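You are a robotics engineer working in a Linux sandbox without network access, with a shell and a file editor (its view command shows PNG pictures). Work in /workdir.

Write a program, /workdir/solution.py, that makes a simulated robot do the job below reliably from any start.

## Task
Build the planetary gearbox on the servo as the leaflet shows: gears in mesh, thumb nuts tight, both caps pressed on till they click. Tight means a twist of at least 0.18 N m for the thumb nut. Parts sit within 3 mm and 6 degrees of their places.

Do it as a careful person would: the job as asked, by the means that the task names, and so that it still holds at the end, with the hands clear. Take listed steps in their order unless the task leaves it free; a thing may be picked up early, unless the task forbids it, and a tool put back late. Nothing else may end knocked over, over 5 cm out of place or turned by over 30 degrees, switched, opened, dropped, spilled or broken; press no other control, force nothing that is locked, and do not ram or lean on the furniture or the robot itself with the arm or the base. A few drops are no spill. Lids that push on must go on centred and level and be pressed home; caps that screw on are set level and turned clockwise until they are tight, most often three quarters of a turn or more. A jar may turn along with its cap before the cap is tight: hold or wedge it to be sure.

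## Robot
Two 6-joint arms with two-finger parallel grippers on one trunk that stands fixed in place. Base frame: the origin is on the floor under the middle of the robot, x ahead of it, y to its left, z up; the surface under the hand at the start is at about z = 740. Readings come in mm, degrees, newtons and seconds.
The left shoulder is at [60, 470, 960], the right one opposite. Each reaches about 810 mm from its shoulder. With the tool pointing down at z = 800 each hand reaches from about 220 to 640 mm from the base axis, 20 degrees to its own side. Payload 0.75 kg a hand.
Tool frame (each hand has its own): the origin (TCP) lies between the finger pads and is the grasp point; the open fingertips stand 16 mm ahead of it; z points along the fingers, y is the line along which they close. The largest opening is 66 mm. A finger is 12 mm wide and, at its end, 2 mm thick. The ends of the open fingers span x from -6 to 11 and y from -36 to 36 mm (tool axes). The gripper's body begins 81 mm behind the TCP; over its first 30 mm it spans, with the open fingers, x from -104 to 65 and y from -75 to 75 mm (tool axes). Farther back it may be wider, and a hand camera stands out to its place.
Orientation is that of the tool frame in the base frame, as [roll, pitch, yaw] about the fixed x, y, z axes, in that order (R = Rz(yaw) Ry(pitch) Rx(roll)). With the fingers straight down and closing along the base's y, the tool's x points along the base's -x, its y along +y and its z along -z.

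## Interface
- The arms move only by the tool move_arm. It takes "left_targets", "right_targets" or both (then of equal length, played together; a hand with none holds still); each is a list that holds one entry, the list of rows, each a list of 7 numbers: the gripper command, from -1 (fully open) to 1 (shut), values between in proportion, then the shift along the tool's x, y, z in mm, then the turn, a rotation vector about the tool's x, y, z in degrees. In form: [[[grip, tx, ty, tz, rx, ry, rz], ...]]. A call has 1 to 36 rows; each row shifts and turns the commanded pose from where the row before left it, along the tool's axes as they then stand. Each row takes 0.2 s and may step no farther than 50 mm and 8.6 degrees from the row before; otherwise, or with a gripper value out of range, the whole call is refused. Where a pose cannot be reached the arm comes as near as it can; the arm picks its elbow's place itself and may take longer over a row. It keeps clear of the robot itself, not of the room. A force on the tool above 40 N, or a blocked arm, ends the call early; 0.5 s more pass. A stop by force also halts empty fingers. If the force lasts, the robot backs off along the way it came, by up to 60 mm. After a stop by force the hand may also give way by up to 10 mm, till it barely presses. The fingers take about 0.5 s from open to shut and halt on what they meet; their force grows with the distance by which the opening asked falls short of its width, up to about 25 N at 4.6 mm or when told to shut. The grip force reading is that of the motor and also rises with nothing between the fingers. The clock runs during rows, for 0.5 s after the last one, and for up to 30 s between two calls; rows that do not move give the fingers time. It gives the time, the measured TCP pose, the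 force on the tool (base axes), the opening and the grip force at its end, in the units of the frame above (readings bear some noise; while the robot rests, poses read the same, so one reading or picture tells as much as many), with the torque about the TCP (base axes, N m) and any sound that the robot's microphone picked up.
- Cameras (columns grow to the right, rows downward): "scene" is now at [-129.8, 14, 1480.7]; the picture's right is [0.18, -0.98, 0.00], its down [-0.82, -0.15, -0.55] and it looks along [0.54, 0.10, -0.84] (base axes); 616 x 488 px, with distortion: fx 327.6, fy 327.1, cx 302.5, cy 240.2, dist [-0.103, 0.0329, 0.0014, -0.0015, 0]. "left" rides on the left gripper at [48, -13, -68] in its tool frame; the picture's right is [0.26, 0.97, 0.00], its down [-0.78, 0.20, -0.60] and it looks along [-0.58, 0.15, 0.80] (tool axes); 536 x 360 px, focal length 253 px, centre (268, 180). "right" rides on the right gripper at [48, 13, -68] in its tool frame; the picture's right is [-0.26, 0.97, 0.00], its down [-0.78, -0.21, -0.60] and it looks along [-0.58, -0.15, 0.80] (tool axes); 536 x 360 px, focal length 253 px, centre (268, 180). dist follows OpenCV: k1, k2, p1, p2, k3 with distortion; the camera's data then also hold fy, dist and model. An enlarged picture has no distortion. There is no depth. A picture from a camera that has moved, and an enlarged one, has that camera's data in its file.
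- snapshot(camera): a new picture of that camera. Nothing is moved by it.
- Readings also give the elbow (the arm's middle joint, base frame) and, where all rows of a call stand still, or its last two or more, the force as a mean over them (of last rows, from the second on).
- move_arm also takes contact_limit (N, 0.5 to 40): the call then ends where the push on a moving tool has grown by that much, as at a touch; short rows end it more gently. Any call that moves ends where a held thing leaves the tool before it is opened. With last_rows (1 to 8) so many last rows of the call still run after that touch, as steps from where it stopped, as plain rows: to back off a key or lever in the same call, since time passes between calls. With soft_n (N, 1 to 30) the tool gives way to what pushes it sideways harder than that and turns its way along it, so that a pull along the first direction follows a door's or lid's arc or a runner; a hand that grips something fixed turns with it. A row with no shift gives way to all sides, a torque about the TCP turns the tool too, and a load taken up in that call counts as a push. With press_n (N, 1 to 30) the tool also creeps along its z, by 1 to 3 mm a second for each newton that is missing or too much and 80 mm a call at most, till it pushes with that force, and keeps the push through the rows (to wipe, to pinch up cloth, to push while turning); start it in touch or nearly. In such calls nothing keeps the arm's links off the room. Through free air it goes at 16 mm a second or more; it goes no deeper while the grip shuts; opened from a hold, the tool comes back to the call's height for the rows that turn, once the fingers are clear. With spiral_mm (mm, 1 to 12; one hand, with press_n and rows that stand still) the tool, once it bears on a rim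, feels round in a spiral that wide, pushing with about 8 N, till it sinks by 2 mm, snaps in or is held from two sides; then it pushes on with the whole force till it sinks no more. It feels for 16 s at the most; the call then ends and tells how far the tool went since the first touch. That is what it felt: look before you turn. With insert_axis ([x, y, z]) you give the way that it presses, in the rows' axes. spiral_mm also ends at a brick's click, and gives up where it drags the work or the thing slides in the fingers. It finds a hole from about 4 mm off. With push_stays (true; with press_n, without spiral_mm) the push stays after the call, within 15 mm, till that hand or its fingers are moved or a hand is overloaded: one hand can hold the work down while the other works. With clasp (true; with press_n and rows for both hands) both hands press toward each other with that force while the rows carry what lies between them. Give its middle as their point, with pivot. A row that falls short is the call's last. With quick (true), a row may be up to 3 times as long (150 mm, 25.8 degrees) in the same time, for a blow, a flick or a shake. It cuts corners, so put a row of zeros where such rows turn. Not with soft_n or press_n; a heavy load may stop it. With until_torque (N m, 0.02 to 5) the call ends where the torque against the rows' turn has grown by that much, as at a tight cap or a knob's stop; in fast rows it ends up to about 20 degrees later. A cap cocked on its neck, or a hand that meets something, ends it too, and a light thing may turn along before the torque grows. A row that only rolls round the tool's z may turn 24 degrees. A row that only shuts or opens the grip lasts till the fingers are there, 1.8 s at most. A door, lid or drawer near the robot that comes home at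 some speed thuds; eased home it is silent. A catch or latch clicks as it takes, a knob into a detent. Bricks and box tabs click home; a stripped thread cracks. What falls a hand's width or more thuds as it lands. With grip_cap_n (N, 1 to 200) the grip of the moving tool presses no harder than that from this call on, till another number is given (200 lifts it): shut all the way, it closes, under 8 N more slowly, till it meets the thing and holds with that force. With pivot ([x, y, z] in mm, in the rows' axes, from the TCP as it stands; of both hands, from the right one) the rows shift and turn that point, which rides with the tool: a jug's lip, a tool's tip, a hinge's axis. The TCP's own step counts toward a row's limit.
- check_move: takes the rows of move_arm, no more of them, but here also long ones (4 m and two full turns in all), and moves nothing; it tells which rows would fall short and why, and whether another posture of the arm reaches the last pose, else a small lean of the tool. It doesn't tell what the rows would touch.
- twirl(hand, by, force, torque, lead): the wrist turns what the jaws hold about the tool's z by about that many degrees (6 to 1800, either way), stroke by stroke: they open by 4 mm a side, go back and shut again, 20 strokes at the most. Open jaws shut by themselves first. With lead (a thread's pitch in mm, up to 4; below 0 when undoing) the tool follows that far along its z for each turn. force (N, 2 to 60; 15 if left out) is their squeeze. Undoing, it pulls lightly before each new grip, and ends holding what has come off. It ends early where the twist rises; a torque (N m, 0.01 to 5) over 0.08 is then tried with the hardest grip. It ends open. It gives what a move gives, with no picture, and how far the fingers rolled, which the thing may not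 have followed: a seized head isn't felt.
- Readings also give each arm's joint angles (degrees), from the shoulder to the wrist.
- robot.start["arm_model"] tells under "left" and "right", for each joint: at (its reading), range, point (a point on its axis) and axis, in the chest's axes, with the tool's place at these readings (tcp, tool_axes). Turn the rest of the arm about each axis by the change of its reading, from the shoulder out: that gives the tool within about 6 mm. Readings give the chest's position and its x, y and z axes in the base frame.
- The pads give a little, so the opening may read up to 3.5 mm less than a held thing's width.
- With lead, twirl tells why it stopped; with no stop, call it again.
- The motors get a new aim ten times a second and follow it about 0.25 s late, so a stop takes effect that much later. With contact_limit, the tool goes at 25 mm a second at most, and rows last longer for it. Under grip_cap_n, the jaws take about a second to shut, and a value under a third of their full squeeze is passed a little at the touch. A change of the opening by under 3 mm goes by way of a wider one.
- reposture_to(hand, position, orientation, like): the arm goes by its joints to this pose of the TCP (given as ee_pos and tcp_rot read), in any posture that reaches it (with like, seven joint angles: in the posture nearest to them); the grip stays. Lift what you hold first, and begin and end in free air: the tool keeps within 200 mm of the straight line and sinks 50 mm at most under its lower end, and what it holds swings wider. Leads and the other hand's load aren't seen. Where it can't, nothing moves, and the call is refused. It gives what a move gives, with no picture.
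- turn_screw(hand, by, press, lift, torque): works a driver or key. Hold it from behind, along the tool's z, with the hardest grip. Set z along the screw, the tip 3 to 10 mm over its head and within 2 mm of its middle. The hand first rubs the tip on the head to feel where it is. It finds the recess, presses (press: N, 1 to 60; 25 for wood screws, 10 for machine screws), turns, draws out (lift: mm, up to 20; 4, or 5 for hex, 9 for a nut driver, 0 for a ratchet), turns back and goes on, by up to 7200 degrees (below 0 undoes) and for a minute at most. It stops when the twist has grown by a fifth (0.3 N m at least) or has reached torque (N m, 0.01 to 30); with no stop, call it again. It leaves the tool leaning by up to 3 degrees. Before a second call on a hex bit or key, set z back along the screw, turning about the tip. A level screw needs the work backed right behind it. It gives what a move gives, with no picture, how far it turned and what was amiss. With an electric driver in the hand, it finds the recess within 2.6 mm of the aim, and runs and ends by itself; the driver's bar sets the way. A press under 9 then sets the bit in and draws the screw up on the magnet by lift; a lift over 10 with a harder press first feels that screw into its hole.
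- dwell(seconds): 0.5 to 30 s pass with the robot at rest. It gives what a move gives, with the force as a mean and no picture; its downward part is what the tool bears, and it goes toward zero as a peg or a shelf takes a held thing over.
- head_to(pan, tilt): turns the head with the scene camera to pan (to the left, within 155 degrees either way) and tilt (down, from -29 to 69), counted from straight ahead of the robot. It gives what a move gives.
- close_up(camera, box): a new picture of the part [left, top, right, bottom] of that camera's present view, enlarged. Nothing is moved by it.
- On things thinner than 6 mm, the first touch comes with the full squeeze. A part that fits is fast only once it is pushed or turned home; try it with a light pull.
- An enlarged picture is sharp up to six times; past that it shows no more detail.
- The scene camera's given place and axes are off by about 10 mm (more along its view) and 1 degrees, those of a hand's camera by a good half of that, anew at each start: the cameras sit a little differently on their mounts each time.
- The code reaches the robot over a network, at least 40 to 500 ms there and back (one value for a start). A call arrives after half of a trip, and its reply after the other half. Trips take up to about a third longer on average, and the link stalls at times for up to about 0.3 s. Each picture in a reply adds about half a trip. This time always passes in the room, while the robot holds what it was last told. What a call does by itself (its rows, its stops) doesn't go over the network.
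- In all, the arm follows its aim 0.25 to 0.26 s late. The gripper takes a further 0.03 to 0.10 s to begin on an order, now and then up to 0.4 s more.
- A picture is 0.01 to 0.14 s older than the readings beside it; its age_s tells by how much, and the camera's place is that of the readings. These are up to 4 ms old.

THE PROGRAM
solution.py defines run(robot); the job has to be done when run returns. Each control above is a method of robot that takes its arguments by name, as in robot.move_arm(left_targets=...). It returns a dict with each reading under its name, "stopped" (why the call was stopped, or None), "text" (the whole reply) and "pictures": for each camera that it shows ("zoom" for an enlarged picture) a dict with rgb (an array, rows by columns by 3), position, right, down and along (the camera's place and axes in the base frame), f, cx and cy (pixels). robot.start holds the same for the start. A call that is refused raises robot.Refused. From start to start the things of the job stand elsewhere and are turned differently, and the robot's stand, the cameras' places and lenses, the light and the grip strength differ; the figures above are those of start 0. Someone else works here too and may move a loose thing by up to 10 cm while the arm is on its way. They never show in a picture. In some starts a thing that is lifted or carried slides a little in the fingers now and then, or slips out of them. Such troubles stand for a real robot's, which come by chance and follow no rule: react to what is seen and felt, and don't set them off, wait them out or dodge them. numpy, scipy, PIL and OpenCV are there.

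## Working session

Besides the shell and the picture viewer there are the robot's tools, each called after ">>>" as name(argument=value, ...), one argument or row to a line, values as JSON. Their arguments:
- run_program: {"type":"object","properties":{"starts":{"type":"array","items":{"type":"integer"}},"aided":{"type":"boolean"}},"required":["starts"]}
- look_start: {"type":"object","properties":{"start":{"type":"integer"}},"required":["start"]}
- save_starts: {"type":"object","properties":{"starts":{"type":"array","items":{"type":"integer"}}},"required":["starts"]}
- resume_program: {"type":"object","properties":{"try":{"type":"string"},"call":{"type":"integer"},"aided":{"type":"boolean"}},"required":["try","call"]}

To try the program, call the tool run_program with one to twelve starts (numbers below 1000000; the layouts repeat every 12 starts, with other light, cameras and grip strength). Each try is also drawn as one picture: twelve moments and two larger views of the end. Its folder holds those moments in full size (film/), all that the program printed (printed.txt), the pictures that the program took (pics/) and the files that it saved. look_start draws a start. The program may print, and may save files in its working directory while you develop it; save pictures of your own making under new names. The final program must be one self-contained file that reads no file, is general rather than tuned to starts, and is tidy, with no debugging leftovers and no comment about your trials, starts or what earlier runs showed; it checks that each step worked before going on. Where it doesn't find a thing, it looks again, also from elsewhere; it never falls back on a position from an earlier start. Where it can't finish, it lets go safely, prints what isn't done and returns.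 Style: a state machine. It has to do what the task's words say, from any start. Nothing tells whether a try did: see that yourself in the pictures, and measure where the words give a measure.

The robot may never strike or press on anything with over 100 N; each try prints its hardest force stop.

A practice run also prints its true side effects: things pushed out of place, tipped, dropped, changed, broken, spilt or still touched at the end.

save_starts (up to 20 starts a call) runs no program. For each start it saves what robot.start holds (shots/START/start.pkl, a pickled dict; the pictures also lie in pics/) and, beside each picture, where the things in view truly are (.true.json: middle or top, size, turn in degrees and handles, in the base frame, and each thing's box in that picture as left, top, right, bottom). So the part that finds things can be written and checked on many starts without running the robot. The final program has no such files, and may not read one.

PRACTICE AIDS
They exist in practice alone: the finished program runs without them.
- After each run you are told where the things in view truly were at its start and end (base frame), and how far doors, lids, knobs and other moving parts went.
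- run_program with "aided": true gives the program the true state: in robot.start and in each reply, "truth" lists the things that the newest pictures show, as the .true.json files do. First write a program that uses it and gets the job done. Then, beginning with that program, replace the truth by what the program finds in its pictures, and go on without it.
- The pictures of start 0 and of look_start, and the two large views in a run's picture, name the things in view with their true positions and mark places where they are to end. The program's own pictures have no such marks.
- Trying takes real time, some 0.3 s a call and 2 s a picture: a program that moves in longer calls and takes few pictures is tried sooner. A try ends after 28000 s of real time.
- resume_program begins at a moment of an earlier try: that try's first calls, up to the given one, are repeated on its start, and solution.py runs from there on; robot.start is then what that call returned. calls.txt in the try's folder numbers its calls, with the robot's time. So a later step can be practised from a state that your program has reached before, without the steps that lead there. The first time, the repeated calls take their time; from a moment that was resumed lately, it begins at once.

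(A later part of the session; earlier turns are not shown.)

```bash
cd /workdir/dev; cat src/30_parts* src/40_arm*
```

```text
# ---------------------------------------------------------------- the kit

PLATE_TOP, CARRIER_TOP, PIN_TOP, SHAFT_TOP, STUD_TOP = 44.0, 48.0, 72.0, 90.0, 86.0
SERVO_RADIUS, PIN_CIRCLE, STUD_CIRCLE = 74.0, 30.0, 64.0


def bore(radius, height):
    return [(radius + 0.85, height, 0.6, 0.6, 0), (radius, height - 0.85, 1, 0.6, 0), (radius, 0, 0, 0, 0)]


def post(radius, foot, top):
    return [(radius + 5, foot, 0, 0, 0), (radius, foot, 0, 0.5, 1), (radius, top - 1.3, 1, 0, 0),
            (radius - 1.3, top, 1, 0, 0), (0, top, 0, 0, 0)]


def gear(height, hole):
    return [(0, 0, 0, 0, 0), (hole + 0.4, 0, 0, 1, 0), (11.7, 0, 0, 0, 0), (12.5, 0.75, 0.4, 0, 0), (12.5, 11.45, 0, 0.4, 0),
            (11.7, 12.25, 0.5, 0.5, 0), (9.97, 12.25, 0, 0.6, 1), (9.97, height - 0.75, 1, 0.6, 0),
            (9.25, height, 1, 0.6, 0)] + bore(hole, height)


def cap(radius, height, edge, dot):
    return [(0, 0, 0, 0, 0), (radius - edge, 0, 1, 0, 0), (radius, edge, 1, 0, 1), (radius, height - edge, 1, 0.6, 0),
            (radius - edge, height, 1, 0, 0), (dot, height, 0, 1, 0), (0, height, 0, 0, 0)]


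class Kind:
    """One kind of part.

    `drums` (radius, bottom, top) make up its bulk. `waist` is the width that is gripped, with the fingertips
    `hold` above its foot. `lying` are the tilts at which it rests on its side. `colour` holds ranges of hue,
    saturation and brightness, within which the share `vivid` of it lies.
    """

    def __init__(self, name, count, drums, waist, hold, lying, colour, vivid, profile, extras=(), blockers=()):
        self.name, self.count, self.drums, self.waist, self.hold = name, count, drums, waist, hold
        self.lying, self.colour, self.vivid = lying, colour, vivid
        self.radius, _, self.height = np.max(drums, axis=0)
        self.pieces = [drum((radius, bottom), (radius, top)) for radius, bottom, top in drums]
        self.hull = np.vstack(self.pieces)
        self.bodies = [(0, 0, profile)] + list(extras)
        self.blockers = list(blockers)
        self.shape = Shape(self.bodies, self.blockers, spacing=0.5 if self.radius < 30 else 1.2)


TABLE_COLOUR, BOARD_COLOUR = (162, 202, 0.14, 0.6, 0.3, 9), (27, 66, 0.07, 0.58, 0.62, 9)
BLACK = (-40, 320, 0, 0.6, 0, 0.4)

RING = Kind("ring gear", 1, [(54.5, 0, 17.5)], 12, 6, [], (203, 235, 0.4, 1, 0.15, 9), 0.7, [
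    (48, 0, 0, 0, 0), (54.5, 0, 1, 0, 1), (54.5, 17.3, 1, 1, 0), (47.9, 17.3, 0.3, 0.3, 0), (47.8, 16, 0, 0, 0)])
BUSH = Kind("flanged bush", 3, [(9, 0, 1.5), (6, 0, 22)], 12, 10, [98], (27, 100, 0.5, 1, 0.12, 1.1), 0.6, [
    (0, 0, 0, 0, 0), (4.6, 0, 0, 1, 0), (8.95, 0, 0.6, 0, 0), (8.95, 1.5, 1, 0.6, 0), (5.93, 1.5, 0, 0.6, 1),
    (5.93, 22, 1, 0.6, 0), (4.2, 22, 1, 0.3, 0), (4.2, 0, 0, 0, 0)])
PLANET = Kind("planet gear", 3, [(17, 2, 11), (10, 0, 22)], 20, 14.5, [90, 122], (12, 33, 0.56, 1, 0.2, 9), 0.8,
              gear(22, 6.2))
SUN = Kind("sun gear", 1, [(17, 2, 11), (10, 0, 31)], 20, 20, [90, 109], (42, 68, 0.55, 1, 0.4, 9), 0.8,
           gear(31, 4.2))
MAGNET = Kind("magnet cap", 1, [(9, 0, 13.8)], 18, 3.5, [90], (-20, 11, 0.3, 1, 0.25, 9), 0.75,
              cap(8.93, 13.8, 0.5, 4))
SLEEVE = Kind("spacer sleeve", 3, [(7.5, 0, 30)], 15, 19, [90], BLACK, 0.85, [
    (0, 0, 0, 0, 0), (4.15, 0, 0, 0.6, 0), (7.5, 0, 1, 1, 1), (7.5, 30, 1, 1, 0), (4.15, 30, 0.6, 0.6, 0),
    (3.3, 29.1, 0, 0, 0)])
COVER = Kind("cover", 1, [(74, 0, 4.5), (18, 4.5, 21.4)], 36, 8, [], BLACK, 0.7, [
    (0, 4.4, 0, 0, 0), (73.8, 4.4, 0, 0, 0), (73.8, 4.5, 1, 1, 0), (72.1, 4.5, 0, 0.7, 0), (17.9, 4.5, 0, 1, 1),
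    (17.9, 21.3, 1, 1, 0), (11.1, 21.3, 1, 0.5, 0), (11.1, 0, 0, 0, 0)],
    extras=[(*polar(STUD_CIRCLE, angle), [(9, 4.5, 0, 0, 0), (6.7, 4.5, 0, 1, 0), (4, 4.5, 0, 1, 0), (0, 4.5, 0, 0, 0)])
            for angle in (60, 180, 300)])
NUT = Kind("thumb nut", 3, [(7, 0, 5), (13, 5, 14)], 26, 4.5, [45, 90], (-40, 320, 0, 0.15, 0.5, 9), 0.8, [
    (0, 0, 0, 0, 0), (3.7, 0, 0, 1, 0), (7, 0, 1, 1, 0.5), (7, 5, 0, 0.5, 0), (13.03, 5, 1, 0.6, 1),
    (13.03, 14, 1, 1, 0)] + bore(3.3, 14))
ENCODER = Kind("encoder cap", 1, [(22, 0, 17)], 44, 5, [90], (105, 160, 0.3, 1, 0.15, 9), 0.75,
               cap(21.9, 17, 1, 9.1))
KINDS = [RING, BUSH, PLANET, SUN, MAGNET, SLEEVE, COVER, NUT, ENCODER]


def servo_shape(mounted=()):
    """The servo with the parts (kind, position) that sit on it."""
    kinds = [kind for kind, _ in mounted]
    bodies = [(0, 0, [(0, 38.1, 0, 0, 0), (74, 38.1, 1, 0, 0), (73.65, PLATE_TOP, 1, 1, 0), (0, PLATE_TOP, 0, 0, 0)]),
              (0, 0, post(3.95, 49.3, SHAFT_TOP))]
    if RING not in kinds:
        bodies.append((0, 0, [(60, PLATE_TOP, 0, 0, 0), (47.1, PLATE_TOP, 0, 0.5, 0), (47.1, 46, 1, 1, 0),
                              (45.1, CARRIER_TOP, 1, 0, 0), (0, CARRIER_TOP, 0, 0, 0)]))
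    bodies += [(*polar(PIN_CIRCLE, angle), post(3.95, CARRIER_TOP, PIN_TOP)) for angle in (0, 120, 240)]
    bodies += [(*polar(STUD_CIRCLE, angle), post(2.95, PLATE_TOP, STUD_TOP)) for angle in (60, 180, 300)]
    blockers = []
    for kind, (x, y, z) in mounted:
        bodies += [(x + dx, y + dy, np.array(profile) + [0, z, 0, 0, 0]) for dx, dy, profile in kind.bodies]
        blockers += [(x, y, radius, low + z, high + z) for _, _, radius, low, high in kind.blockers]
    shape = Shape(bodies, blockers, spacing=1.0)
    if RING in kinds:
        shape.solids = [solid for solid in shape.solids if solid[2] != RING.radius]
        shape.solids += [(*polar(49, angle), 5.5, PLATE_TOP, 61) for angle in range(0, 360, 8)]
    return shape


class Fingers:
    """The outline of both fingers in the tool's frame, at a given opening."""

    def __init__(self, width):
        self.half = max(width, 0) / 2

    def corners(self, side, back):
        """The four corners of a finger's cross-section, so far back from its tip."""
        inner = self.half + 0.1 * back
        outer = self.half + 2 + 0.43 * back
        far, near = -1.85 - 0.355 * back, 7.93 + 0.195 * back
        return np.array([[x, side * y, 16 - back] for x in (far, near) for y in (inner, outer)])

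    def edges(self, eye):
        share = np.linspace(0.06, 0.94, 30)[:, None]
        lines = []
        for side in (-1, 1):
            tip = self.corners(side, 0)
            lines += [(tip[0], tip[2]), (tip[0], self.corners(side, 45)[0]), (tip[3], self.corners(side, 22)[3])]
        points = np.concatenate([a + share * (b - a) for a, b in lines])
        tangents = np.repeat([(b - a) / norm(b - a) for a, b in lines], len(share), axis=0)
        return points, tangents, np.ones(len(points))

    def patches(self):
        """Convex pieces that cover the fingers as the hand's camera sees them."""
        for side in (-1, 1):
            yield np.vstack([self.corners(side, 0), self.corners(side, 62)])
            yield np.array([[x, side * y, z] for x, z in ((16, -16), (-10, -16), (24, -34), (24, -46), (-20, -46))
                            for y in (self.half + 7, self.half + 45)])
# ---------------------------------------------------------------- the arms

TOOL_LENGTH, FOREARM, UPPER_ARM, WRIST_REACH = 199.72, 300.0, np.array([59.5, 0.0, 300.0]), 599.0
FINGERS_DOWN = np.diag([-1.0, 1.0, -1.0])
OPEN_WIDTH, FINGERTIP = 66.0, np.array([0.0, 0.0, 16.0])
JOINT_LOW = np.array([-170, -95, 26, -120, 14, -168.0])
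JOINT_HIGH = np.array([170, 68.5, 165, 120, 122, 168.0])
FRICTION = np.array([0.14, 0, 0.38, 0.18, 0.25, 0.25])    # degrees by which a moving joint trails its command
GIVE = np.array([0, 0.18, 0.28, 0, 0, 0])                 # degrees by which a joint yields to 1 N m
SHOULDER_DROOP, SHOULDER_FRICTION, ELBOW_DROOP = -0.00245, 0.00175, -0.38    # the first two per mm of the wrist's reach


class Arm:
    """One arm: its kinematics with calibrated errors, its camera, and moves that allow for friction."""

    def __init__(self, robot, side):
        self.robot, self.side = robot, side
        self.sign = -1 if side == "left" else 1
        self.shoulder = np.add(robot.start["chest position"], robot.start["arm_model"][side]["point"][1])
        self.offsets = np.zeros(6)
        self.heading = np.zeros(6)
        self.grip = -1.0
        self.held = None
        self.clicked = False
        self._read(robot.start)
        self.command = self.forward(self.joints)
        picture = robot.start["pictures"][side]
        self.camera = Camera(robot, side, picture)
        self.mount = self.stated_mount = inv(self.command) @ camera_pose(picture)

    # kinematics

    def forward(self, joints):
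        a, b, c, d, e, f = np.radians(joints)
        axes = about_z(self.sign * a) @ about_y(b)
        elbow = self.shoulder + axes @ UPPER_ARM
        axes = axes @ about_y(c)
        wrist = elbow + FOREARM * axes[:, 2]
        axes = axes @ about_z(self.sign * d) @ about_y(e) @ about_z(self.sign * f)
        return frame(wrist + TOOL_LENGTH * axes[:, 2], axes)

    def inverse(self, pose):
        """Joint angles for a pose; the arm is stretched out where the pose is too far away."""
        wrist = pose[:3, 3] - TOOL_LENGTH * pose[:3, 2] - self.shoulder
        upper, crook = norm(UPPER_ARM), np.arctan2(UPPER_ARM[0], UPPER_ARM[2])
        bend = np.arccos(np.clip((wrist @ wrist - upper ** 2 - FOREARM ** 2) / (2 * upper * FOREARM), -1, 1))
        swing = np.arctan2(wrist[1], wrist[0])
        lift = (np.arctan2(np.hypot(*wrist[:2]), wrist[2]) - crook
                - np.arctan2(FOREARM * np.sin(bend), upper + FOREARM * np.cos(bend)))
        hand = (about_z(swing) @ about_y(lift + bend + crook)).T @ pose[:3, :3]
        return np.degrees([self.sign * swing, lift, bend + crook, self.sign * np.arctan2(hand[1, 2], hand[0, 2]),
                           np.arccos(np.clip(hand[2, 2], -1, 1)), self.sign * np.arctan2(hand[2, 1], -hand[2, 0])])

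    def solve(self, pose):
        """The joint readings at which the tool truly has this pose."""
        return self.inverse(pose) - self.offsets

    def reaches(self, pose, spare=0.0):
        joints = self.solve(pose)
        return bool((joints >= JOINT_LOW + spare).all() and (joints <= JOINT_HIGH).all())

    def within_reach(self, pose):
        """A pose, drawn in toward the shoulder if the arm would be all but stretched there."""
        wrist = pose[:3, 3] - TOOL_LENGTH * pose[:3, 2] - self.shoulder
        excess = np.hypot(*wrist[:2]) - np.sqrt(max(WRIST_REACH ** 2 - wrist[2] ** 2, 0))
        return frame((*polar(-max(excess, 0), bearing(wrist)), 0)) @ pose

    def distance(self, point):
        return np.hypot(*(point[:2] - self.shoulder[:2]))

    def stance(self, point, tilt=0.0, roll=0.0):
        """A tool pose with the fingers down, tilted outward and rolled; at roll 0 the camera is on the near side."""
        swing = bearing(np.asarray(point) - self.shoulder)
        return frame(point, rot("z", swing) @ rot("y", -tilt) @ rot("z", roll) @ FINGERS_DOWN)

    def _attitude(self, pose):
        axes = rot("z", -bearing(pose[:3, 3] - self.shoulder)) @ pose[:3, :3] @ FINGERS_DOWN
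        return Rotation.from_matrix(axes).as_euler("XYZ", degrees=True)

    def _with_attitude(self, point, attitude):
        return frame(point, rot("z", bearing(point - self.shoulder)) @ rot("XYZ", attitude) @ FINGERS_DOWN)

    @property
    def tool(self):
        return self.forward(self.joints + self.offsets)

    # readings

    def _polish(self, joints, pose):
        """Joint angles that agree with a pose reading, which has finer steps than they have."""
        here = self.forward(joints)
        rows = np.array([gap(here, self.forward(joints + 0.01 * unit)) * 100 for unit in np.eye(6)]).T
        return joints + np.linalg.solve(rows.T @ rows + 0.3 * np.eye(6), rows.T @ gap(here, pose))

    def _read(self, reply):
        side = self.side
        pose = frame(reply[side + "_ee_pos"], rot("xyz", reply[side + "_tcp_rot"]))
        self.joints = self._polish(np.delete(reply[side + "_joint angles"], 2), pose)
        self.width = reply[side + "_width"]
        self.force = np.array(reply[side + "_wrist_force"])
        self.twist = self.tool[:3, 2] @ reply[side + "_moment"]
        for sound in re.findall("snap|click|pop", "".join(re.findall("heard:.*", reply["text"]))):
            self.clicked = sound != "pop"
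        self.reply = reply

    def _lose_step(self):
        self.heading = np.zeros(6)
        self.command = self.forward(self.joints + self.lead(self.joints))

    # moves

    def lead(self, joints):
        """How far the command must lie beyond a joint's angle for it to get there, against weight and friction."""
        reach = 306 * np.sin(np.radians(joints[1] + 11.2)) + FOREARM * np.sin(np.radians(joints[1] + joints[2]))
        shoulder = reach * (SHOULDER_DROOP + self.heading[1] * SHOULDER_FRICTION)
        return self.heading * FRICTION + [0, shoulder, ELBOW_DROOP, 0, 0, 0]

    def send(self, commands, stride=48.0, **options):
        """Plays commanded poses as rows of at most `stride` mm. Tells whether all of them ran."""
        rows = []
        for command in commands:
            step = gap(self.command, command)
            count = int(max(norm(step[:3]) / stride, norm(step[3:]) / 8.4)) + 1
            for k in range(count, 0, -1):
                step = gap(self.command, command) / k
                rows.append([float(self.grip), *map(float, step)])
                self.command = self.command @ nudge(step)
        return self._play(rows, **options)

    def _play(self, rows, **options):
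        for first in range(0, len(rows), 36):
            self._read(self.robot.move_arm(**{self.side + "_targets": [rows[first:first + 36]]}, **options))
            if self.reply["stopped"] or "out of reach" in self.reply["text"]:
                self._lose_step()
                self.command = self.forward(self.joints)
                return False
        return True

    def follow(self, path, still=0, **options):
        """Goes through joint readings, leading each joint by the amount that friction holds it back."""
        last, aim, commands = self.joints, self.inverse(self.command), []
        for joints in path:
            moving = np.abs(joints - last) > 0.04
            self.heading = np.where(moving, np.sign(joints - last), self.heading)
            last = np.where(moving, joints, last)
            aim = np.where(moving, joints + self.lead(joints), aim)
            aim[2] = max(aim[2], 15)
            commands.append(self.forward(aim))
        return self.send(commands + commands[-1:] * still, **options)

    def roll(self, degrees, rate=24.0, **options):
        """Turns the hand about its own axis by `rate` degrees a row. Tells whether all rows ran."""
        count = int(abs(degrees) / rate) + 1
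        self.command = self.command @ nudge([0, 0, 0, 0, 0, degrees])
        return self._play([[float(self.grip), 0, 0, 0, 0, 0, float(degrees / count)]] * count, **options)

    def press(self, newtons):
        """Pushes straight down on what the tool touches, by bending the joints that bear such a force."""
        levers = np.array([self.tool[2, 3] - self.forward(self.joints + self.offsets + 0.01 * unit)[2, 3] for unit in np.eye(6)])
        bend = GIVE * newtons * levers / 1000 / np.radians(0.01)
        self.heading[1:3] = 1
        start = self.inverse(self.command)
        goal = np.where(GIVE > 0, self.joints + self.lead(self.joints) + bend, start)
        return self.send([self.forward(start + (goal - start) * share) for share in (0.25, 0.5, 0.75, 1, 1, 1)])

    def line(self, start, goal, step=40.0, turn=7.0):
        """Tool poses along a straight line."""
        first, last = self._attitude(start), self._attitude(goal)
        run = goal[:3, 3] - start[:3, 3]
        count = int(max(norm(run) / step, norm(last - first) / turn)) + 1
        return [self._with_attitude(start[:3, 3] + share * run, first + share * (last - first))
                for share in np.arange(1, count + 1) / count]

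    def move(self, *goals, step=40.0, ease=4.0):
        """Goes through free air by straight lines, slowly over the last `ease` mm."""
        stops = [self.tool, *goals]
        if not self.reaches(goals[-1], -9):
            raise Trouble(f"the {self.side} arm cannot get there")
        path = [self.solve(pose) for start, goal in zip(stops, goals) for pose in self.line(start, goal, step)]
        before = path[-2] if len(path) > 1 else self.joints
        length = max(norm(gap(self.forward(before), self.forward(path[-1])) * [1, 1, 1, 2, 2, 2]), 1e-6)
        if length > 2 * ease:
            path[-1:-1] = [path[-1] + (before - path[-1]) * ease * k / length for k in (1.0, 0.3)]
        if not self.follow(path, still=1):
            raise Trouble(f"the {self.side} arm was stopped on its way")

    def settle(self, goal, across=0.6, along=1.5, tries=6):
        """Corrects small errors until the fingertips are within the given mm of the goal, sideways and in height."""
        trims = np.zeros(6)
        for attempt in range(tries):
            miss = place(self.tool, FINGERTIP) - place(goal, FINGERTIP)
            twist = norm(gap(self.tool, goal)[3:])
            log("   settle", miss, twist, self.solve(goal) - self.joints, self.heading.astype(int))  #D
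            if max(np.hypot(*miss[:2]) / across, abs(miss[2]) / along, twist / 1.2) < 1 + 0.12 * attempt:
                return
            joints = self._cheapest(goal)
            asked = joints - self.joints
            trims *= (trims * asked > 0) & (np.abs(asked) > 0.04)
            self.follow([joints + trims], still=1, stride=9)
            short = np.clip(joints - self.joints, -0.5, 0.5)
            trims = np.where(short * asked > 0.6 * np.minimum(asked ** 2, 0.25), np.clip(trims + 0.7 * short, -0.5, 0.5), 0)

    def _cheapest(self, goal):
        """Joint readings that bring the fingertips to the goal while the wrist, which sticks and slips, stays as it is."""
        joints = self.solve(goal)
        keep = np.abs(joints - self.joints) < [0, 0, 0, 0.45, 0.45, 0.6]
        joints = np.where(keep, self.joints, joints)
        tips = [place(self.forward(joints + self.offsets + 0.01 * unit), FINGERTIP) for unit in np.eye(7, 6, -1)[:4]]
        rows = (np.array(tips[1:]) - tips[0]).T * 100
        joints[:3] += np.linalg.solve(rows.T @ rows + 0.05 * np.eye(3), rows.T @ (place(goal, FINGERTIP) - tips[0]))
        return joints

    def synchronise(self):
        """Makes the commanded pose known again, by naming it outright. For free air only."""
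        self._lose_step()
        command = self.command
        self._read(self.robot.reposture_to(
            hand=self.side, position=command[:3, 3].tolist(), like=self.reply[self.side + "_joint angles"],
            orientation=Rotation.from_matrix(command[:3, :3]).as_euler("xyz", degrees=True).tolist()))

    def relax(self):
        """Takes all push out of the joints, leaving the tool where it is."""
        self.heading = np.zeros(6)
        self.send([self.forward(self.joints + self.lead(self.joints))], stride=9)

    def jaws(self, width, **options):
        """Opens the fingers to a width, or shuts them with width 0."""
        self.grip = 1 - 2 * min(width, OPEN_WIDTH) / OPEN_WIDTH
        self.send([self.command] * 2, **options)

    def look(self, point=None, radius=0.0):
        """A picture from the hand's camera with the fingers left out, enlarged round a ball where one is given."""
        view = self.camera.look(self.tool @ self.mount, point, radius)
        for patch in Fingers(self.width).patches():
            view.blank(place(inv(self.mount), patch), 1.5 * view.f / self.camera.focal)
        return view
```

```bash
cd /workdir/dev; cat src/50_calib* src/60_bench* src/70_plan*
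```

```text
# ---------------------------------------------------------------- calibration

MOUNT_DOUBT = [4, 4, 8, 0.5, 0.5, 0.5]
SCENE_DOUBT = [8, 8, 16, 1, 1, 1]
OFFSET_DOUBT = np.array([1, 1.5, 1.5, 3, 2.5, 2.5])


def scaled(pose, factor):
    """A pose in a camera's axes, moved along its line of sight."""
    return frame(pose[:3, 3] * factor, pose[:3, :3])


def fit_fingers(sights, mount):
    """The tool's pose in the camera's axes, from pictures of the open and the half shut fingers."""
    prior, spread = inv(mount), doubt(MOUNT_DOUBT, mount)
    view, shape = sights[0]
    leads = search(view, shape, [scaled(prior, factor) for factor in np.arange(0.76, 1.27, 0.03)], spread, 14, keep=8)
    fits = [refine(sights, lead.pose, prior, spread, (8, 6, 4, 3, 2, 1.5, 1, 1)) for lead in leads]
    return max(fits, key=lambda fit: fit.score)


def fit_servo(view, poses, shape, spread, reach):
    """The best fit of the servo near poses that are given in the base frame."""
    fits = search(view, shape, [inv(view.eye) @ pose for pose in poses], spread, reach)
    fits = [refine([(view, shape)], fit.pose, fit.pose, spread, (5, 3, 2, 1.5, 1, 1)) for fit in fits[:2]]
    return max(fits, key=lambda fit: fit.score * fit.share)


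def plate_colour(view, servo):
    """The colour that the servo's grey plate has in a picture."""
    pixels = view.pixels(place(servo, drum((56, PLATE_TOP), (60, PLATE_TOP), (69, PLATE_TOP))))
    columns, rows = pixels[view.usable(pixels)].round().astype(int).T
    return np.median(view.rgb[rows, columns], axis=0)


def viewpoints(arm, target, count):
    """Tool poses from which the hand's camera sees a point, with joint angles as unlike as can be."""
    toward, found = bearing(target - arm.shoulder), []
    for swing, reach, height, tilt, roll in itertools.product(
            range(-24, 25, 8), range(340, 620, 40), (100, 160), (0, 15, 30), range(-120, 121, 30)):
        point = np.r_[arm.shoulder[:2] + polar(reach, toward + swing), target[2] + height]
        if 260 < point[0] < target[0] + 20:
            pose = arm.stance(point, tilt, roll)
            x, y, z = place(inv(pose @ arm.mount), target)
            if 150 < z < 380 and abs(x) < 0.3 * z and -0.4 < y / z < -0.1 and arm.reaches(pose, 12):
                found.append(pose)
    joints = np.array([arm.solve(pose) * [3, 2, 1.5, 1, 1.5, 0.8] for pose in found])
    chosen = [int(np.argmin([norm(pose[:3, 3] - target) for pose in found]))]
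    while len(chosen) < count:
        chosen.append(int(norm(joints[:, None] - joints[chosen], axis=2).min(axis=1).argmax()))
    return [found[k] for k in sorted(chosen, key=lambda k: joints[k, 5])]


class Calibration:
    """Joint offsets, the cameras' places and the servo's pose that agree best with all sightings of servo and fingers."""

    def __init__(self, arms, eye, servo, fit):
        self.arms, self.stated_eye, self.start = arms, eye, servo
        self.values = np.zeros(36)
        self.doubts = np.r_[100, 100, 100, 0.1, 0.1, 30, SCENE_DOUBT, np.tile(np.r_[OFFSET_DOUBT, MOUNT_DOUBT], 2)]
        self.terms = []
        self._add(fit, doubt([0.5, 0.5, 0.5, 0.1, 0.1, 0.1]), lambda: inv(self.eye) @ self.servo)
        self._adopt(self.values)

    def _add(self, fit, slack, expected):
        root = np.linalg.cholesky(inv(inv(fit.info + 1e-4 * np.eye(6)) + slack)).T
        self.terms.append(lambda: root @ gap(fit.pose, expected()))

    def add_fingers(self, arm, fit):
        self._add(fit, doubt([0.1, 0.1, 0.1, 0.1, 0.1, 0.1]), lambda: inv(arm.mount))

    def add_servo(self, arm, joints, fit):
        slack = doubt([0.6, 0.6, 0.6, 0.2, 0.2, 0.2], inv(arm.mount @ fit.pose))
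        self._add(fit, slack, lambda: inv(arm.forward(joints + arm.offsets) @ arm.mount) @ self.servo)

    def _adopt(self, values):
        self.servo = self.start @ nudge(values[:6])
        self.eye = self.stated_eye @ nudge(values[6:12])
        for arm, own in zip(self.arms, values[12:].reshape(2, 12)):
            arm.offsets, arm.mount = own[:6], arm.stated_mount @ nudge(own[6:])

    def _misses(self, values):
        self._adopt(values)
        misses = [term() for term in self.terms]
        return np.concatenate([miss / (1 + miss @ miss / 25) ** 0.35 for miss in misses] + [values / self.doubts])

    def solve(self):
        """Adopts the best values and tells how far each sighting lies off, in standard deviations."""
        self.values = least_squares(self._misses, self.values, x_scale=np.minimum(self.doubts, 5), max_nfev=25, xtol=1e-4).x
        self._adopt(self.values)
        return np.array([norm(term()) for term in self.terms])
# ---------------------------------------------------------------- the bench and the loose parts

TABLE_HEIGHT, BOARD_THICKNESS = 740.0, 9.0
MAP_ORIGIN, MAP_CELL, MAP_SIZE = np.array([120.0, -480.0]), 2.0, (380, 570)


class Part:
    """A loose part: its pose has the origin at its foot and z along its axis."""

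    def __init__(self, kind, pose, score=0.8, evidence=0.0):
        self.kind, self.pose, self.score, self.evidence = kind, pose, score, evidence
        self.inspected = False

    @property
    def middle(self):
        return place(self.pose, (0, 0, self.kind.height / 2))

    @property
    def overturned(self):
        """The pose with the origin at its top and z toward its foot."""
        return self.pose @ frame((0, 0, self.kind.height), rot("y", 180))

    def apart(self, point):
        return np.hypot(*(self.middle[:2] - point[:2]))


class Bench:
    """The table, the board on it and the large things round them, mapped from one picture."""

    def __init__(self, view, servo):
        self.top, self.table = servo[2, 3], servo[2, 3] - BOARD_THICKNESS
        wood = self._from_above(view, view.coloured(BOARD_COLOUR) * (1 - view.coloured(NUT.colour)), self.top)
        _, labels = cv2.connectedComponents(cv2.morphologyEx(wood, cv2.MORPH_OPEN, disc(3)))
        rows, columns = self._cells(place(servo, drum((100, 0), (130, 0))))
        wood = labels == np.bincount(labels[rows, columns], minlength=2)[1:].argmax() + 1
        middle, size, angle = cv2.minAreaRect(np.argwhere(wood).astype(np.float32))
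        self.board = frame(np.r_[MAP_ORIGIN + MAP_CELL * np.array(middle), self.top], rot("z", angle))
        self.half = np.array(size) * MAP_CELL / 2
        flat = self._from_above(view, view.coloured(TABLE_COLOUR), self.table)
        flat |= self.inland(self._grid(self.top)).reshape(MAP_SIZE) > -8
        taken = cv2.morphologyEx(1 - flat, cv2.MORPH_OPEN, disc(32 / MAP_CELL))
        taken[[0, -1]] = taken[:, [0, -1]] = 1
        self.room = MAP_CELL * (cv2.distanceTransform(1 - taken, cv2.DIST_L2, 5) - cv2.distanceTransform(taken, cv2.DIST_L2, 5))

    @staticmethod
    def _grid(height):
        cells = np.indices(MAP_SIZE).reshape(2, -1).T
        return np.c_[MAP_ORIGIN + MAP_CELL * cells, np.full(len(cells), height)]

    def _from_above(self, view, mask, height):
        pixels = view.pixels(self._grid(height)).reshape(*MAP_SIZE, 2).astype(np.float32)
        return cv2.remap(mask, pixels, None, cv2.INTER_NEAREST)

    @staticmethod
    def _cells(points):
        cells = np.round((np.asarray(points)[..., :2] - MAP_ORIGIN) / MAP_CELL).astype(int)
        return tuple(np.moveaxis(np.clip(cells, 0, np.subtract(MAP_SIZE, 1)), -1, 0))

    def inland(self, points):
        """How far points lie within the board's edge; below zero outside it."""
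        local = (np.asarray(points)[..., :2] - self.board[:2, 3]) @ self.board[:2, :2]
        return (self.half - np.abs(local)).min(axis=-1)

    def downhill(self, point):
        """The bearing that leads straight over the board's nearest edge."""
        local = (point[:2] - self.board[:2, 3]) @ self.board[:2, :2]
        axis = np.argmin(self.half - np.abs(local))
        return bearing(self.board[:2, axis] * local[axis])

    def level(self, points, margin=0.0):
        return np.where(self.inland(points) > -margin, self.top, self.table)

    def clear(self, points):
        """How far points are from the large things round the work; below zero among them."""
        return self.room[self._cells(points)]


def resting(kind, view, pixel, axes, level):
    """The pose of a part whose middle shows at a pixel and whose lowest point is at a level."""
    centre = np.array([0, 0, kind.height / 2])
    return frame(view.meet(pixel, level - ((kind.hull - centre) @ axes[2]).min()) - axes @ centre, axes)


def likeness(view, kind, pose):
    """How well a part's patch in the picture agrees with the pixels of its colour, from 0 to 1."""
    inside = np.bitwise_or.reduce([view.patch(place(pose, piece)) for piece in kind.pieces[kind is COVER:]])
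    if kind is RING:
        inside &= 1 - view.patch(place(pose, drum((44, 8))))
    band = int(np.clip(4 * view.f / pose[2, 3], 2, 25))
    x, y, width, height = cv2.boundingRect(inside)
    box = np.s_[max(y - band, 0):y + height + band, max(x - band, 0):x + width + band]
    inside, free, mask = inside[box], view.free[box], view.coloured(kind.colour)[box]
    around = cv2.dilate(inside, disc(band)) - inside
    within, without = ((mask * free * region).sum() / max((free * region).sum(), 1) for region in (inside, around))
    return np.clip((within - without) / kind.vivid, 0, 1)


def fit_part(view, kind, pixel, bench, slack, thorough):
    """The part of a kind that shows within `slack` mm of a pixel: upright, or if `thorough` in any posture."""
    spot = view.meet(pixel, bench.top + kind.height / 2)
    inland = bench.inland(spot)
    levels = [level for level, near in ((bench.top, inland > -slack - 8), (bench.table, inland < slack + 8)) if near]

    def attempt(attitudes, levels, deviations, keep):
        poses = [inv(view.eye) @ resting(kind, view, pixel, axes, level) for axes in attitudes for level in levels]
        fits = search(view, kind.shape, poses, doubt(deviations, frame((0, 0, kind.height / 2))), slack, keep)
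        alike = [likeness(view, kind, fit.pose) for fit in fits]
        return [Part(kind, view.eye @ fit.pose, fit.score * min(1, 0.4 + fit.share) * like ** 0.5, fit.evidence * like)
                for fit, like in zip(fits, alike)]

    upright = [rot("z", yaw) for yaw in (range(0, 120, 6) if kind is COVER else [0])]
    found = [part for level in levels for part in attempt(upright, [level], [20, 20, 1.5, 1, 1, 4], 2)]
    for part in found:
        inland = bench.inland(part.pose[:3, 3])
        if inland < -2 if part.pose[2, 3] > bench.top - BOARD_THICKNESS / 2 else inland > 3 - kind.radius:
            part.score *= 0.85
    best = max(found, key=lambda part: part.score)
    if thorough:
        attitudes = []
        if abs(bench.inland(best.pose[:3, 3])) < kind.radius + 6:
            attitudes += [(tilt, bench.downhill(spot)) for tilt in (8, 16, 24, 35, 50, 65) if tilt * kind.radius < 900]
        if best.score < 0.7 and kind.lying:
            attitudes += [(tilt, way) for tilt in [25] + kind.lying for way in range(0, 360, 20)]
        others = attempt([rot("y", 180)], levels, [20, 20, 1.5, 1, 1, 4], 2) if kind.lying else []
        if attitudes:
            yaw = bearing(best.pose[:2, 0])
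            attitudes = [rot("z", way) @ rot("y", tilt) @ rot("z", yaw - way) for tilt, way in attitudes]
            others += attempt(attitudes, levels[-1:], [5, 5, 5, 8, 8, 4], 8)
        best = max([best] + others, key=lambda part: part.evidence * (1.12 if part is best else 1))
    if kind is SLEEVE and best.pose[2, 2] < 0:
        best.pose = best.overturned
    return best


def spot_parts(view, kind, bench, thorough=False):
    """The parts of a kind that the patches of its colour in a picture turn out to be."""
    scale = view.f / norm(view.meet(view.size / 2, bench.top) - view.eye[:3, 3])
    width = kind.waist if kind is COVER else 2 * kind.radius
    mask = cv2.morphologyEx(view.coloured(kind.colour) * view.free, cv2.MORPH_OPEN, disc(max(1, (1.8 if kind.colour is BLACK else 0.7) * scale)))
    count, labels, stats, centres = cv2.connectedComponentsWithStats(cv2.morphologyEx(mask, cv2.MORPH_CLOSE, disc(2 * scale)))
    found = []
    for label in range(1, count):
        spot = view.meet(centres[label], bench.top + kind.height / 2)
        area = stats[label, cv2.CC_STAT_AREA] * (norm(spot - view.eye[:3, 3]) / view.f) ** 2
        fill = area / (width * (0.75 * kind.height + 0.55 * width))
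        if (0.4 if kind is COVER else 0.12) < fill < 3.2 and bench.clear(spot) > -12:
            seeds = [centres[label]]
            if fill > 1.3:
                pixels = np.argwhere(labels == label)[:, ::-1].astype(np.float32)
                seeds += list(cv2.kmeans(pixels, 2, None, (3, 10, 0.5), 2, cv2.KMEANS_PP_CENTERS)[2])
            found += [fit_part(view, kind, seed, bench, 6 + 0.35 * kind.radius, thorough) for seed in seeds]
    return found


def sift(parts, eye, least=0.25):
    """The likeliest parts that can lie there together, as seen from an eye."""
    kept = []
    for part in sorted(parts, key=lambda part: -part.score - 0.25 * (part.kind.radius > 20)):
        sight = part.middle - eye
        crowded = any(norm(np.cross(sight, other.middle - eye)) / norm(sight) < min(other.kind.radius, 24) + 1
                      or other.kind is RING and 36 < part.apart(other.middle) < 57
                      or other.kind is COVER and part.kind is SLEEVE and part.apart(other.middle) < 74 for other in kept)
        if part.score > least and not crowded:
            kept.append(part)
    return kept
# ---------------------------------------------------------------- planning grasps and ways

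HOVER, OVERTURNED, WORST_GRASP = 55.0, 135.0, 75.0
TILTS = (0, 12, 24, 34, 42, 49, 55, 62, 70, -24, -34, -42, -48, -62, -70)
HAND_BODY = np.array(
    [(x, y, -81) for x in np.linspace(-30, 65, 6) for y in np.linspace(-75, 75, 9)]
    + [(x, y, z) for x in (-30, 65) for y in np.linspace(-75, 75, 7) for z in (-96, -111)]
    + [(x, y, z) for x, z in ((-55, -90), (-80, -92), (-104, -94), (-100, -115)) for y in (-24, 0, 24)]
    + [(x, y, -64) for x in (38, 60) for y in (-24, 0, 24)], float)


def hand_points(width):
    """Points that outline the hand in the tool's frame; those of the fingertips come first."""
    fingers = Fingers(width)
    return np.vstack([fingers.corners(side, back) for back in (0, 7, 14, 24, 36, 50, 65) for side in (-1, 1)] + [HAND_BODY])


class Space:
    """What a hand must keep clear of: the bench, the servo and the loose parts."""

    def __init__(self, bench, servo, parts):
        self.bench = bench
        x, y, foot = servo[:3, 3]
        posts = [(x, y, 67, foot + 38, 0), (x, y, SERVO_RADIUS + 1, foot + 93, foot + 38), (x, y, 24, foot + 102, 0)]
        for part in parts:
            if part.kind is RING:
                posts += [(*place(part.pose, rim)[:2], 9, part.pose[2, 3] + RING.height, 0) for rim in drum((48, 0))]
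            elif lean(part.pose) < 10:
                posts += [(*part.pose[:2, 3], radius, part.pose[2, 3] + top, 0) for radius, _, top in part.kind.drums]
            else:
                hull = place(part.pose, part.kind.hull)
                posts.append((*part.middle[:2], norm(hull[:, :2] - part.middle[:2], axis=1).max(), hull[:, 2].max(), 0))
        self.posts = np.array(posts)

    def gap_to_things(self, points):
        x, y, radius, top, bottom = self.posts.T[:, :, None]
        upright = np.maximum(points[:, 2] - top, bottom - points[:, 2])
        return np.maximum(np.hypot(points[:, 0] - x, points[:, 1] - y) - radius, upright).min()

    def gap_to_bench(self, points):
        return (points[:, 2] - self.bench.level(points, 2)).min()

    def trespass(self, points):
        """How deep low points reach in among the large things, whose heights are not known."""
        return np.minimum(8 - self.bench.clear(points), (self.bench.table + 110 - points[:, 2]) / 2).max()

    def crowding(self, pose, points):
        """A cost that grows as the hand comes near things."""
        points = place(pose, points)
        return (max(0, 7 - self.gap_to_things(points)) ** 2 + max(0, 7 - self.gap_to_bench(points[24:])) ** 2
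                + 4 * max(0, 1 - self.gap_to_bench(points[:24])) ** 2 + 0.8 * max(0, self.trespass(points)))


def upright_frame(pose):
    """A part's pose with the spin about its own axis taken out."""
    tilt = np.cross((0, 0, 1), pose[:3, 2])
    axis = tilt / norm(tilt) if norm(tilt) > 1e-6 else np.array([1.0, 0, 0])
    return frame(pose[:3, 3], nudge(np.r_[0, 0, 0, axis * lean(pose)])[:3, :3])


class Grasp:
    """A way to take a part: the fingers close across `yaw`, and lean by `tilt` about the line along which they close."""

    def __init__(self, arm, part, yaw, tilt):
        self.arm, self.part, self.yaw, self.tilt, self.cost = arm, part, yaw, tilt, np.inf
        kind = part.kind
        base, self.waist, hold = part.pose, kind.waist, kind.hold
        if lean(part.pose) > OVERTURNED:
            radius, bottom, _ = max(kind.drums)
            base, self.waist, hold = part.overturned, 2 * radius, max(kind.height - bottom - 9, 2)
        self.opening = min(self.waist + 14, OPEN_WIDTH)
        slant = np.radians(tilt)
        height = hold + 4 * np.cos(slant) + 5 * abs(np.sin(slant))
        self.pose = (upright_frame(base) @ frame((0, 0, height), rot("z", yaw))
                     @ frame((0, 48.5 * (kind is RING), 0), rot("y", -tilt) @ FINGERS_DOWN)
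                     @ frame((-(kind is not NUT) * 1.5 - abs(np.sin(slant)) * 2, 0, -12)))

    def assess(self, space):
        """Notes and returns how awkward and how crowded the grasp is."""
        self.cost = max(awkwardness(self.arm, self.pose), awkwardness(self.arm, self.backed(HOVER)))
        if self.pose[2, 2] > -0.54:
            self.cost = np.inf
        if self.cost < np.inf:
            points = hand_points(self.opening)
            self.cost += max(space.crowding(self.backed(back), points) for back in (0, 25, HOVER)) + 0.15 * abs(self.tilt)
        return self.cost

    def backed(self, distance):
        return backed(self.pose, distance)


def backed(pose, distance):
    """A tool pose drawn back, half along the fingers and half upward."""
    way = np.array([0, 0, 1]) - pose[:3, 2]
    return frame(way * distance / norm(way)) @ pose


def awkwardness(arm, pose):
    """A cost for joint angles near their limits; infinite beyond them."""
    joints = arm.solve(pose)
    if (joints < JOINT_LOW).any() or (joints > JOINT_HIGH).any():
        return np.inf
    return 0.03 * abs(joints[5]) + 0.04 * abs(joints[3]) + 0.4 * max(0, 40 - joints[2]) + 0.4 * max(0, 26 - joints[4])


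def grasps(arm, part, space, tilts):
    """The grasps that an arm can make, cheapest first."""
    swing = bearing(part.pose[:3, 2] if 30 < lean(part.pose) < 150 else part.middle - arm.shoulder)
    tilts = [tilt for tilt in tilts if (abs(tilt) > 30 if lean(part.pose) > OVERTURNED else abs(tilt) < max(56, lean(part.pose) - 35))]
    found = [Grasp(arm, part, swing + yaw, tilt) for yaw in range(-180, 180, 15) for tilt in tilts]
    return sorted((grasp for grasp in found if grasp.assess(space) < WORST_GRASP), key=lambda grasp: grasp.cost)


def footing(kind, grip):
    """The frame (tool axes) that lies on the bench when a part, held at the pose `grip`, is put down.

    A part that the hand cannot stand upright is laid on its side, to be taken anew.
    """
    slant = np.degrees(np.arctan2(grip[0, 2], -grip[2, 2]))
    rest = max(90, abs(slant) - 46) if abs(slant) > 72 else max(0, abs(slant) - 52)
    axes = rot("y", np.sign(slant) * rest) @ grip[:3, :3]
    hull = place(grip, kind.hull) @ axes
    return frame(axes @ np.r_[hull[:, :2].mean(axis=0), hull[:, 2].min()], axes)


def way(arm, start, goal, space, points):
    """The stops of the lowest way from one tool pose to another that passes clear over things, or None."""
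    ends = [place(pose, points) for pose in (start, goal)]
    near = max(0, *map(space.trespass, ends))
    for height in max(start[2, 3], goal[2, 3]) + np.arange(0, 200, 12):
        up, over = (arm.within_reach(raised(pose, height - pose[2, 3])) for pose in (start, goal))
        legs = [arm.line(a, b, 25, 12) for a, b in ((start, up), (up, over), (over, goal))]
        joints = np.array([arm.solve(pose) for leg in legs for pose in leg])
        if (joints[:, 3:] < JOINT_LOW[3:] - 2).any() or (joints[:, 3:] > JOINT_HIGH[3:] + 4).any():
            continue
        rising, level, sinking = (np.vstack([place(pose, points) for pose in leg]) for leg in legs)
        if (space.gap_to_things(level) > 14 and space.gap_to_bench(level) > 14 and space.trespass(level) <= near
                and all(space.gap_to_things(leg) > min(space.gap_to_things(end), 10) - 3 for leg, end in zip((rising, sinking), ends))):
            return [up, over, goal]
    return None
```

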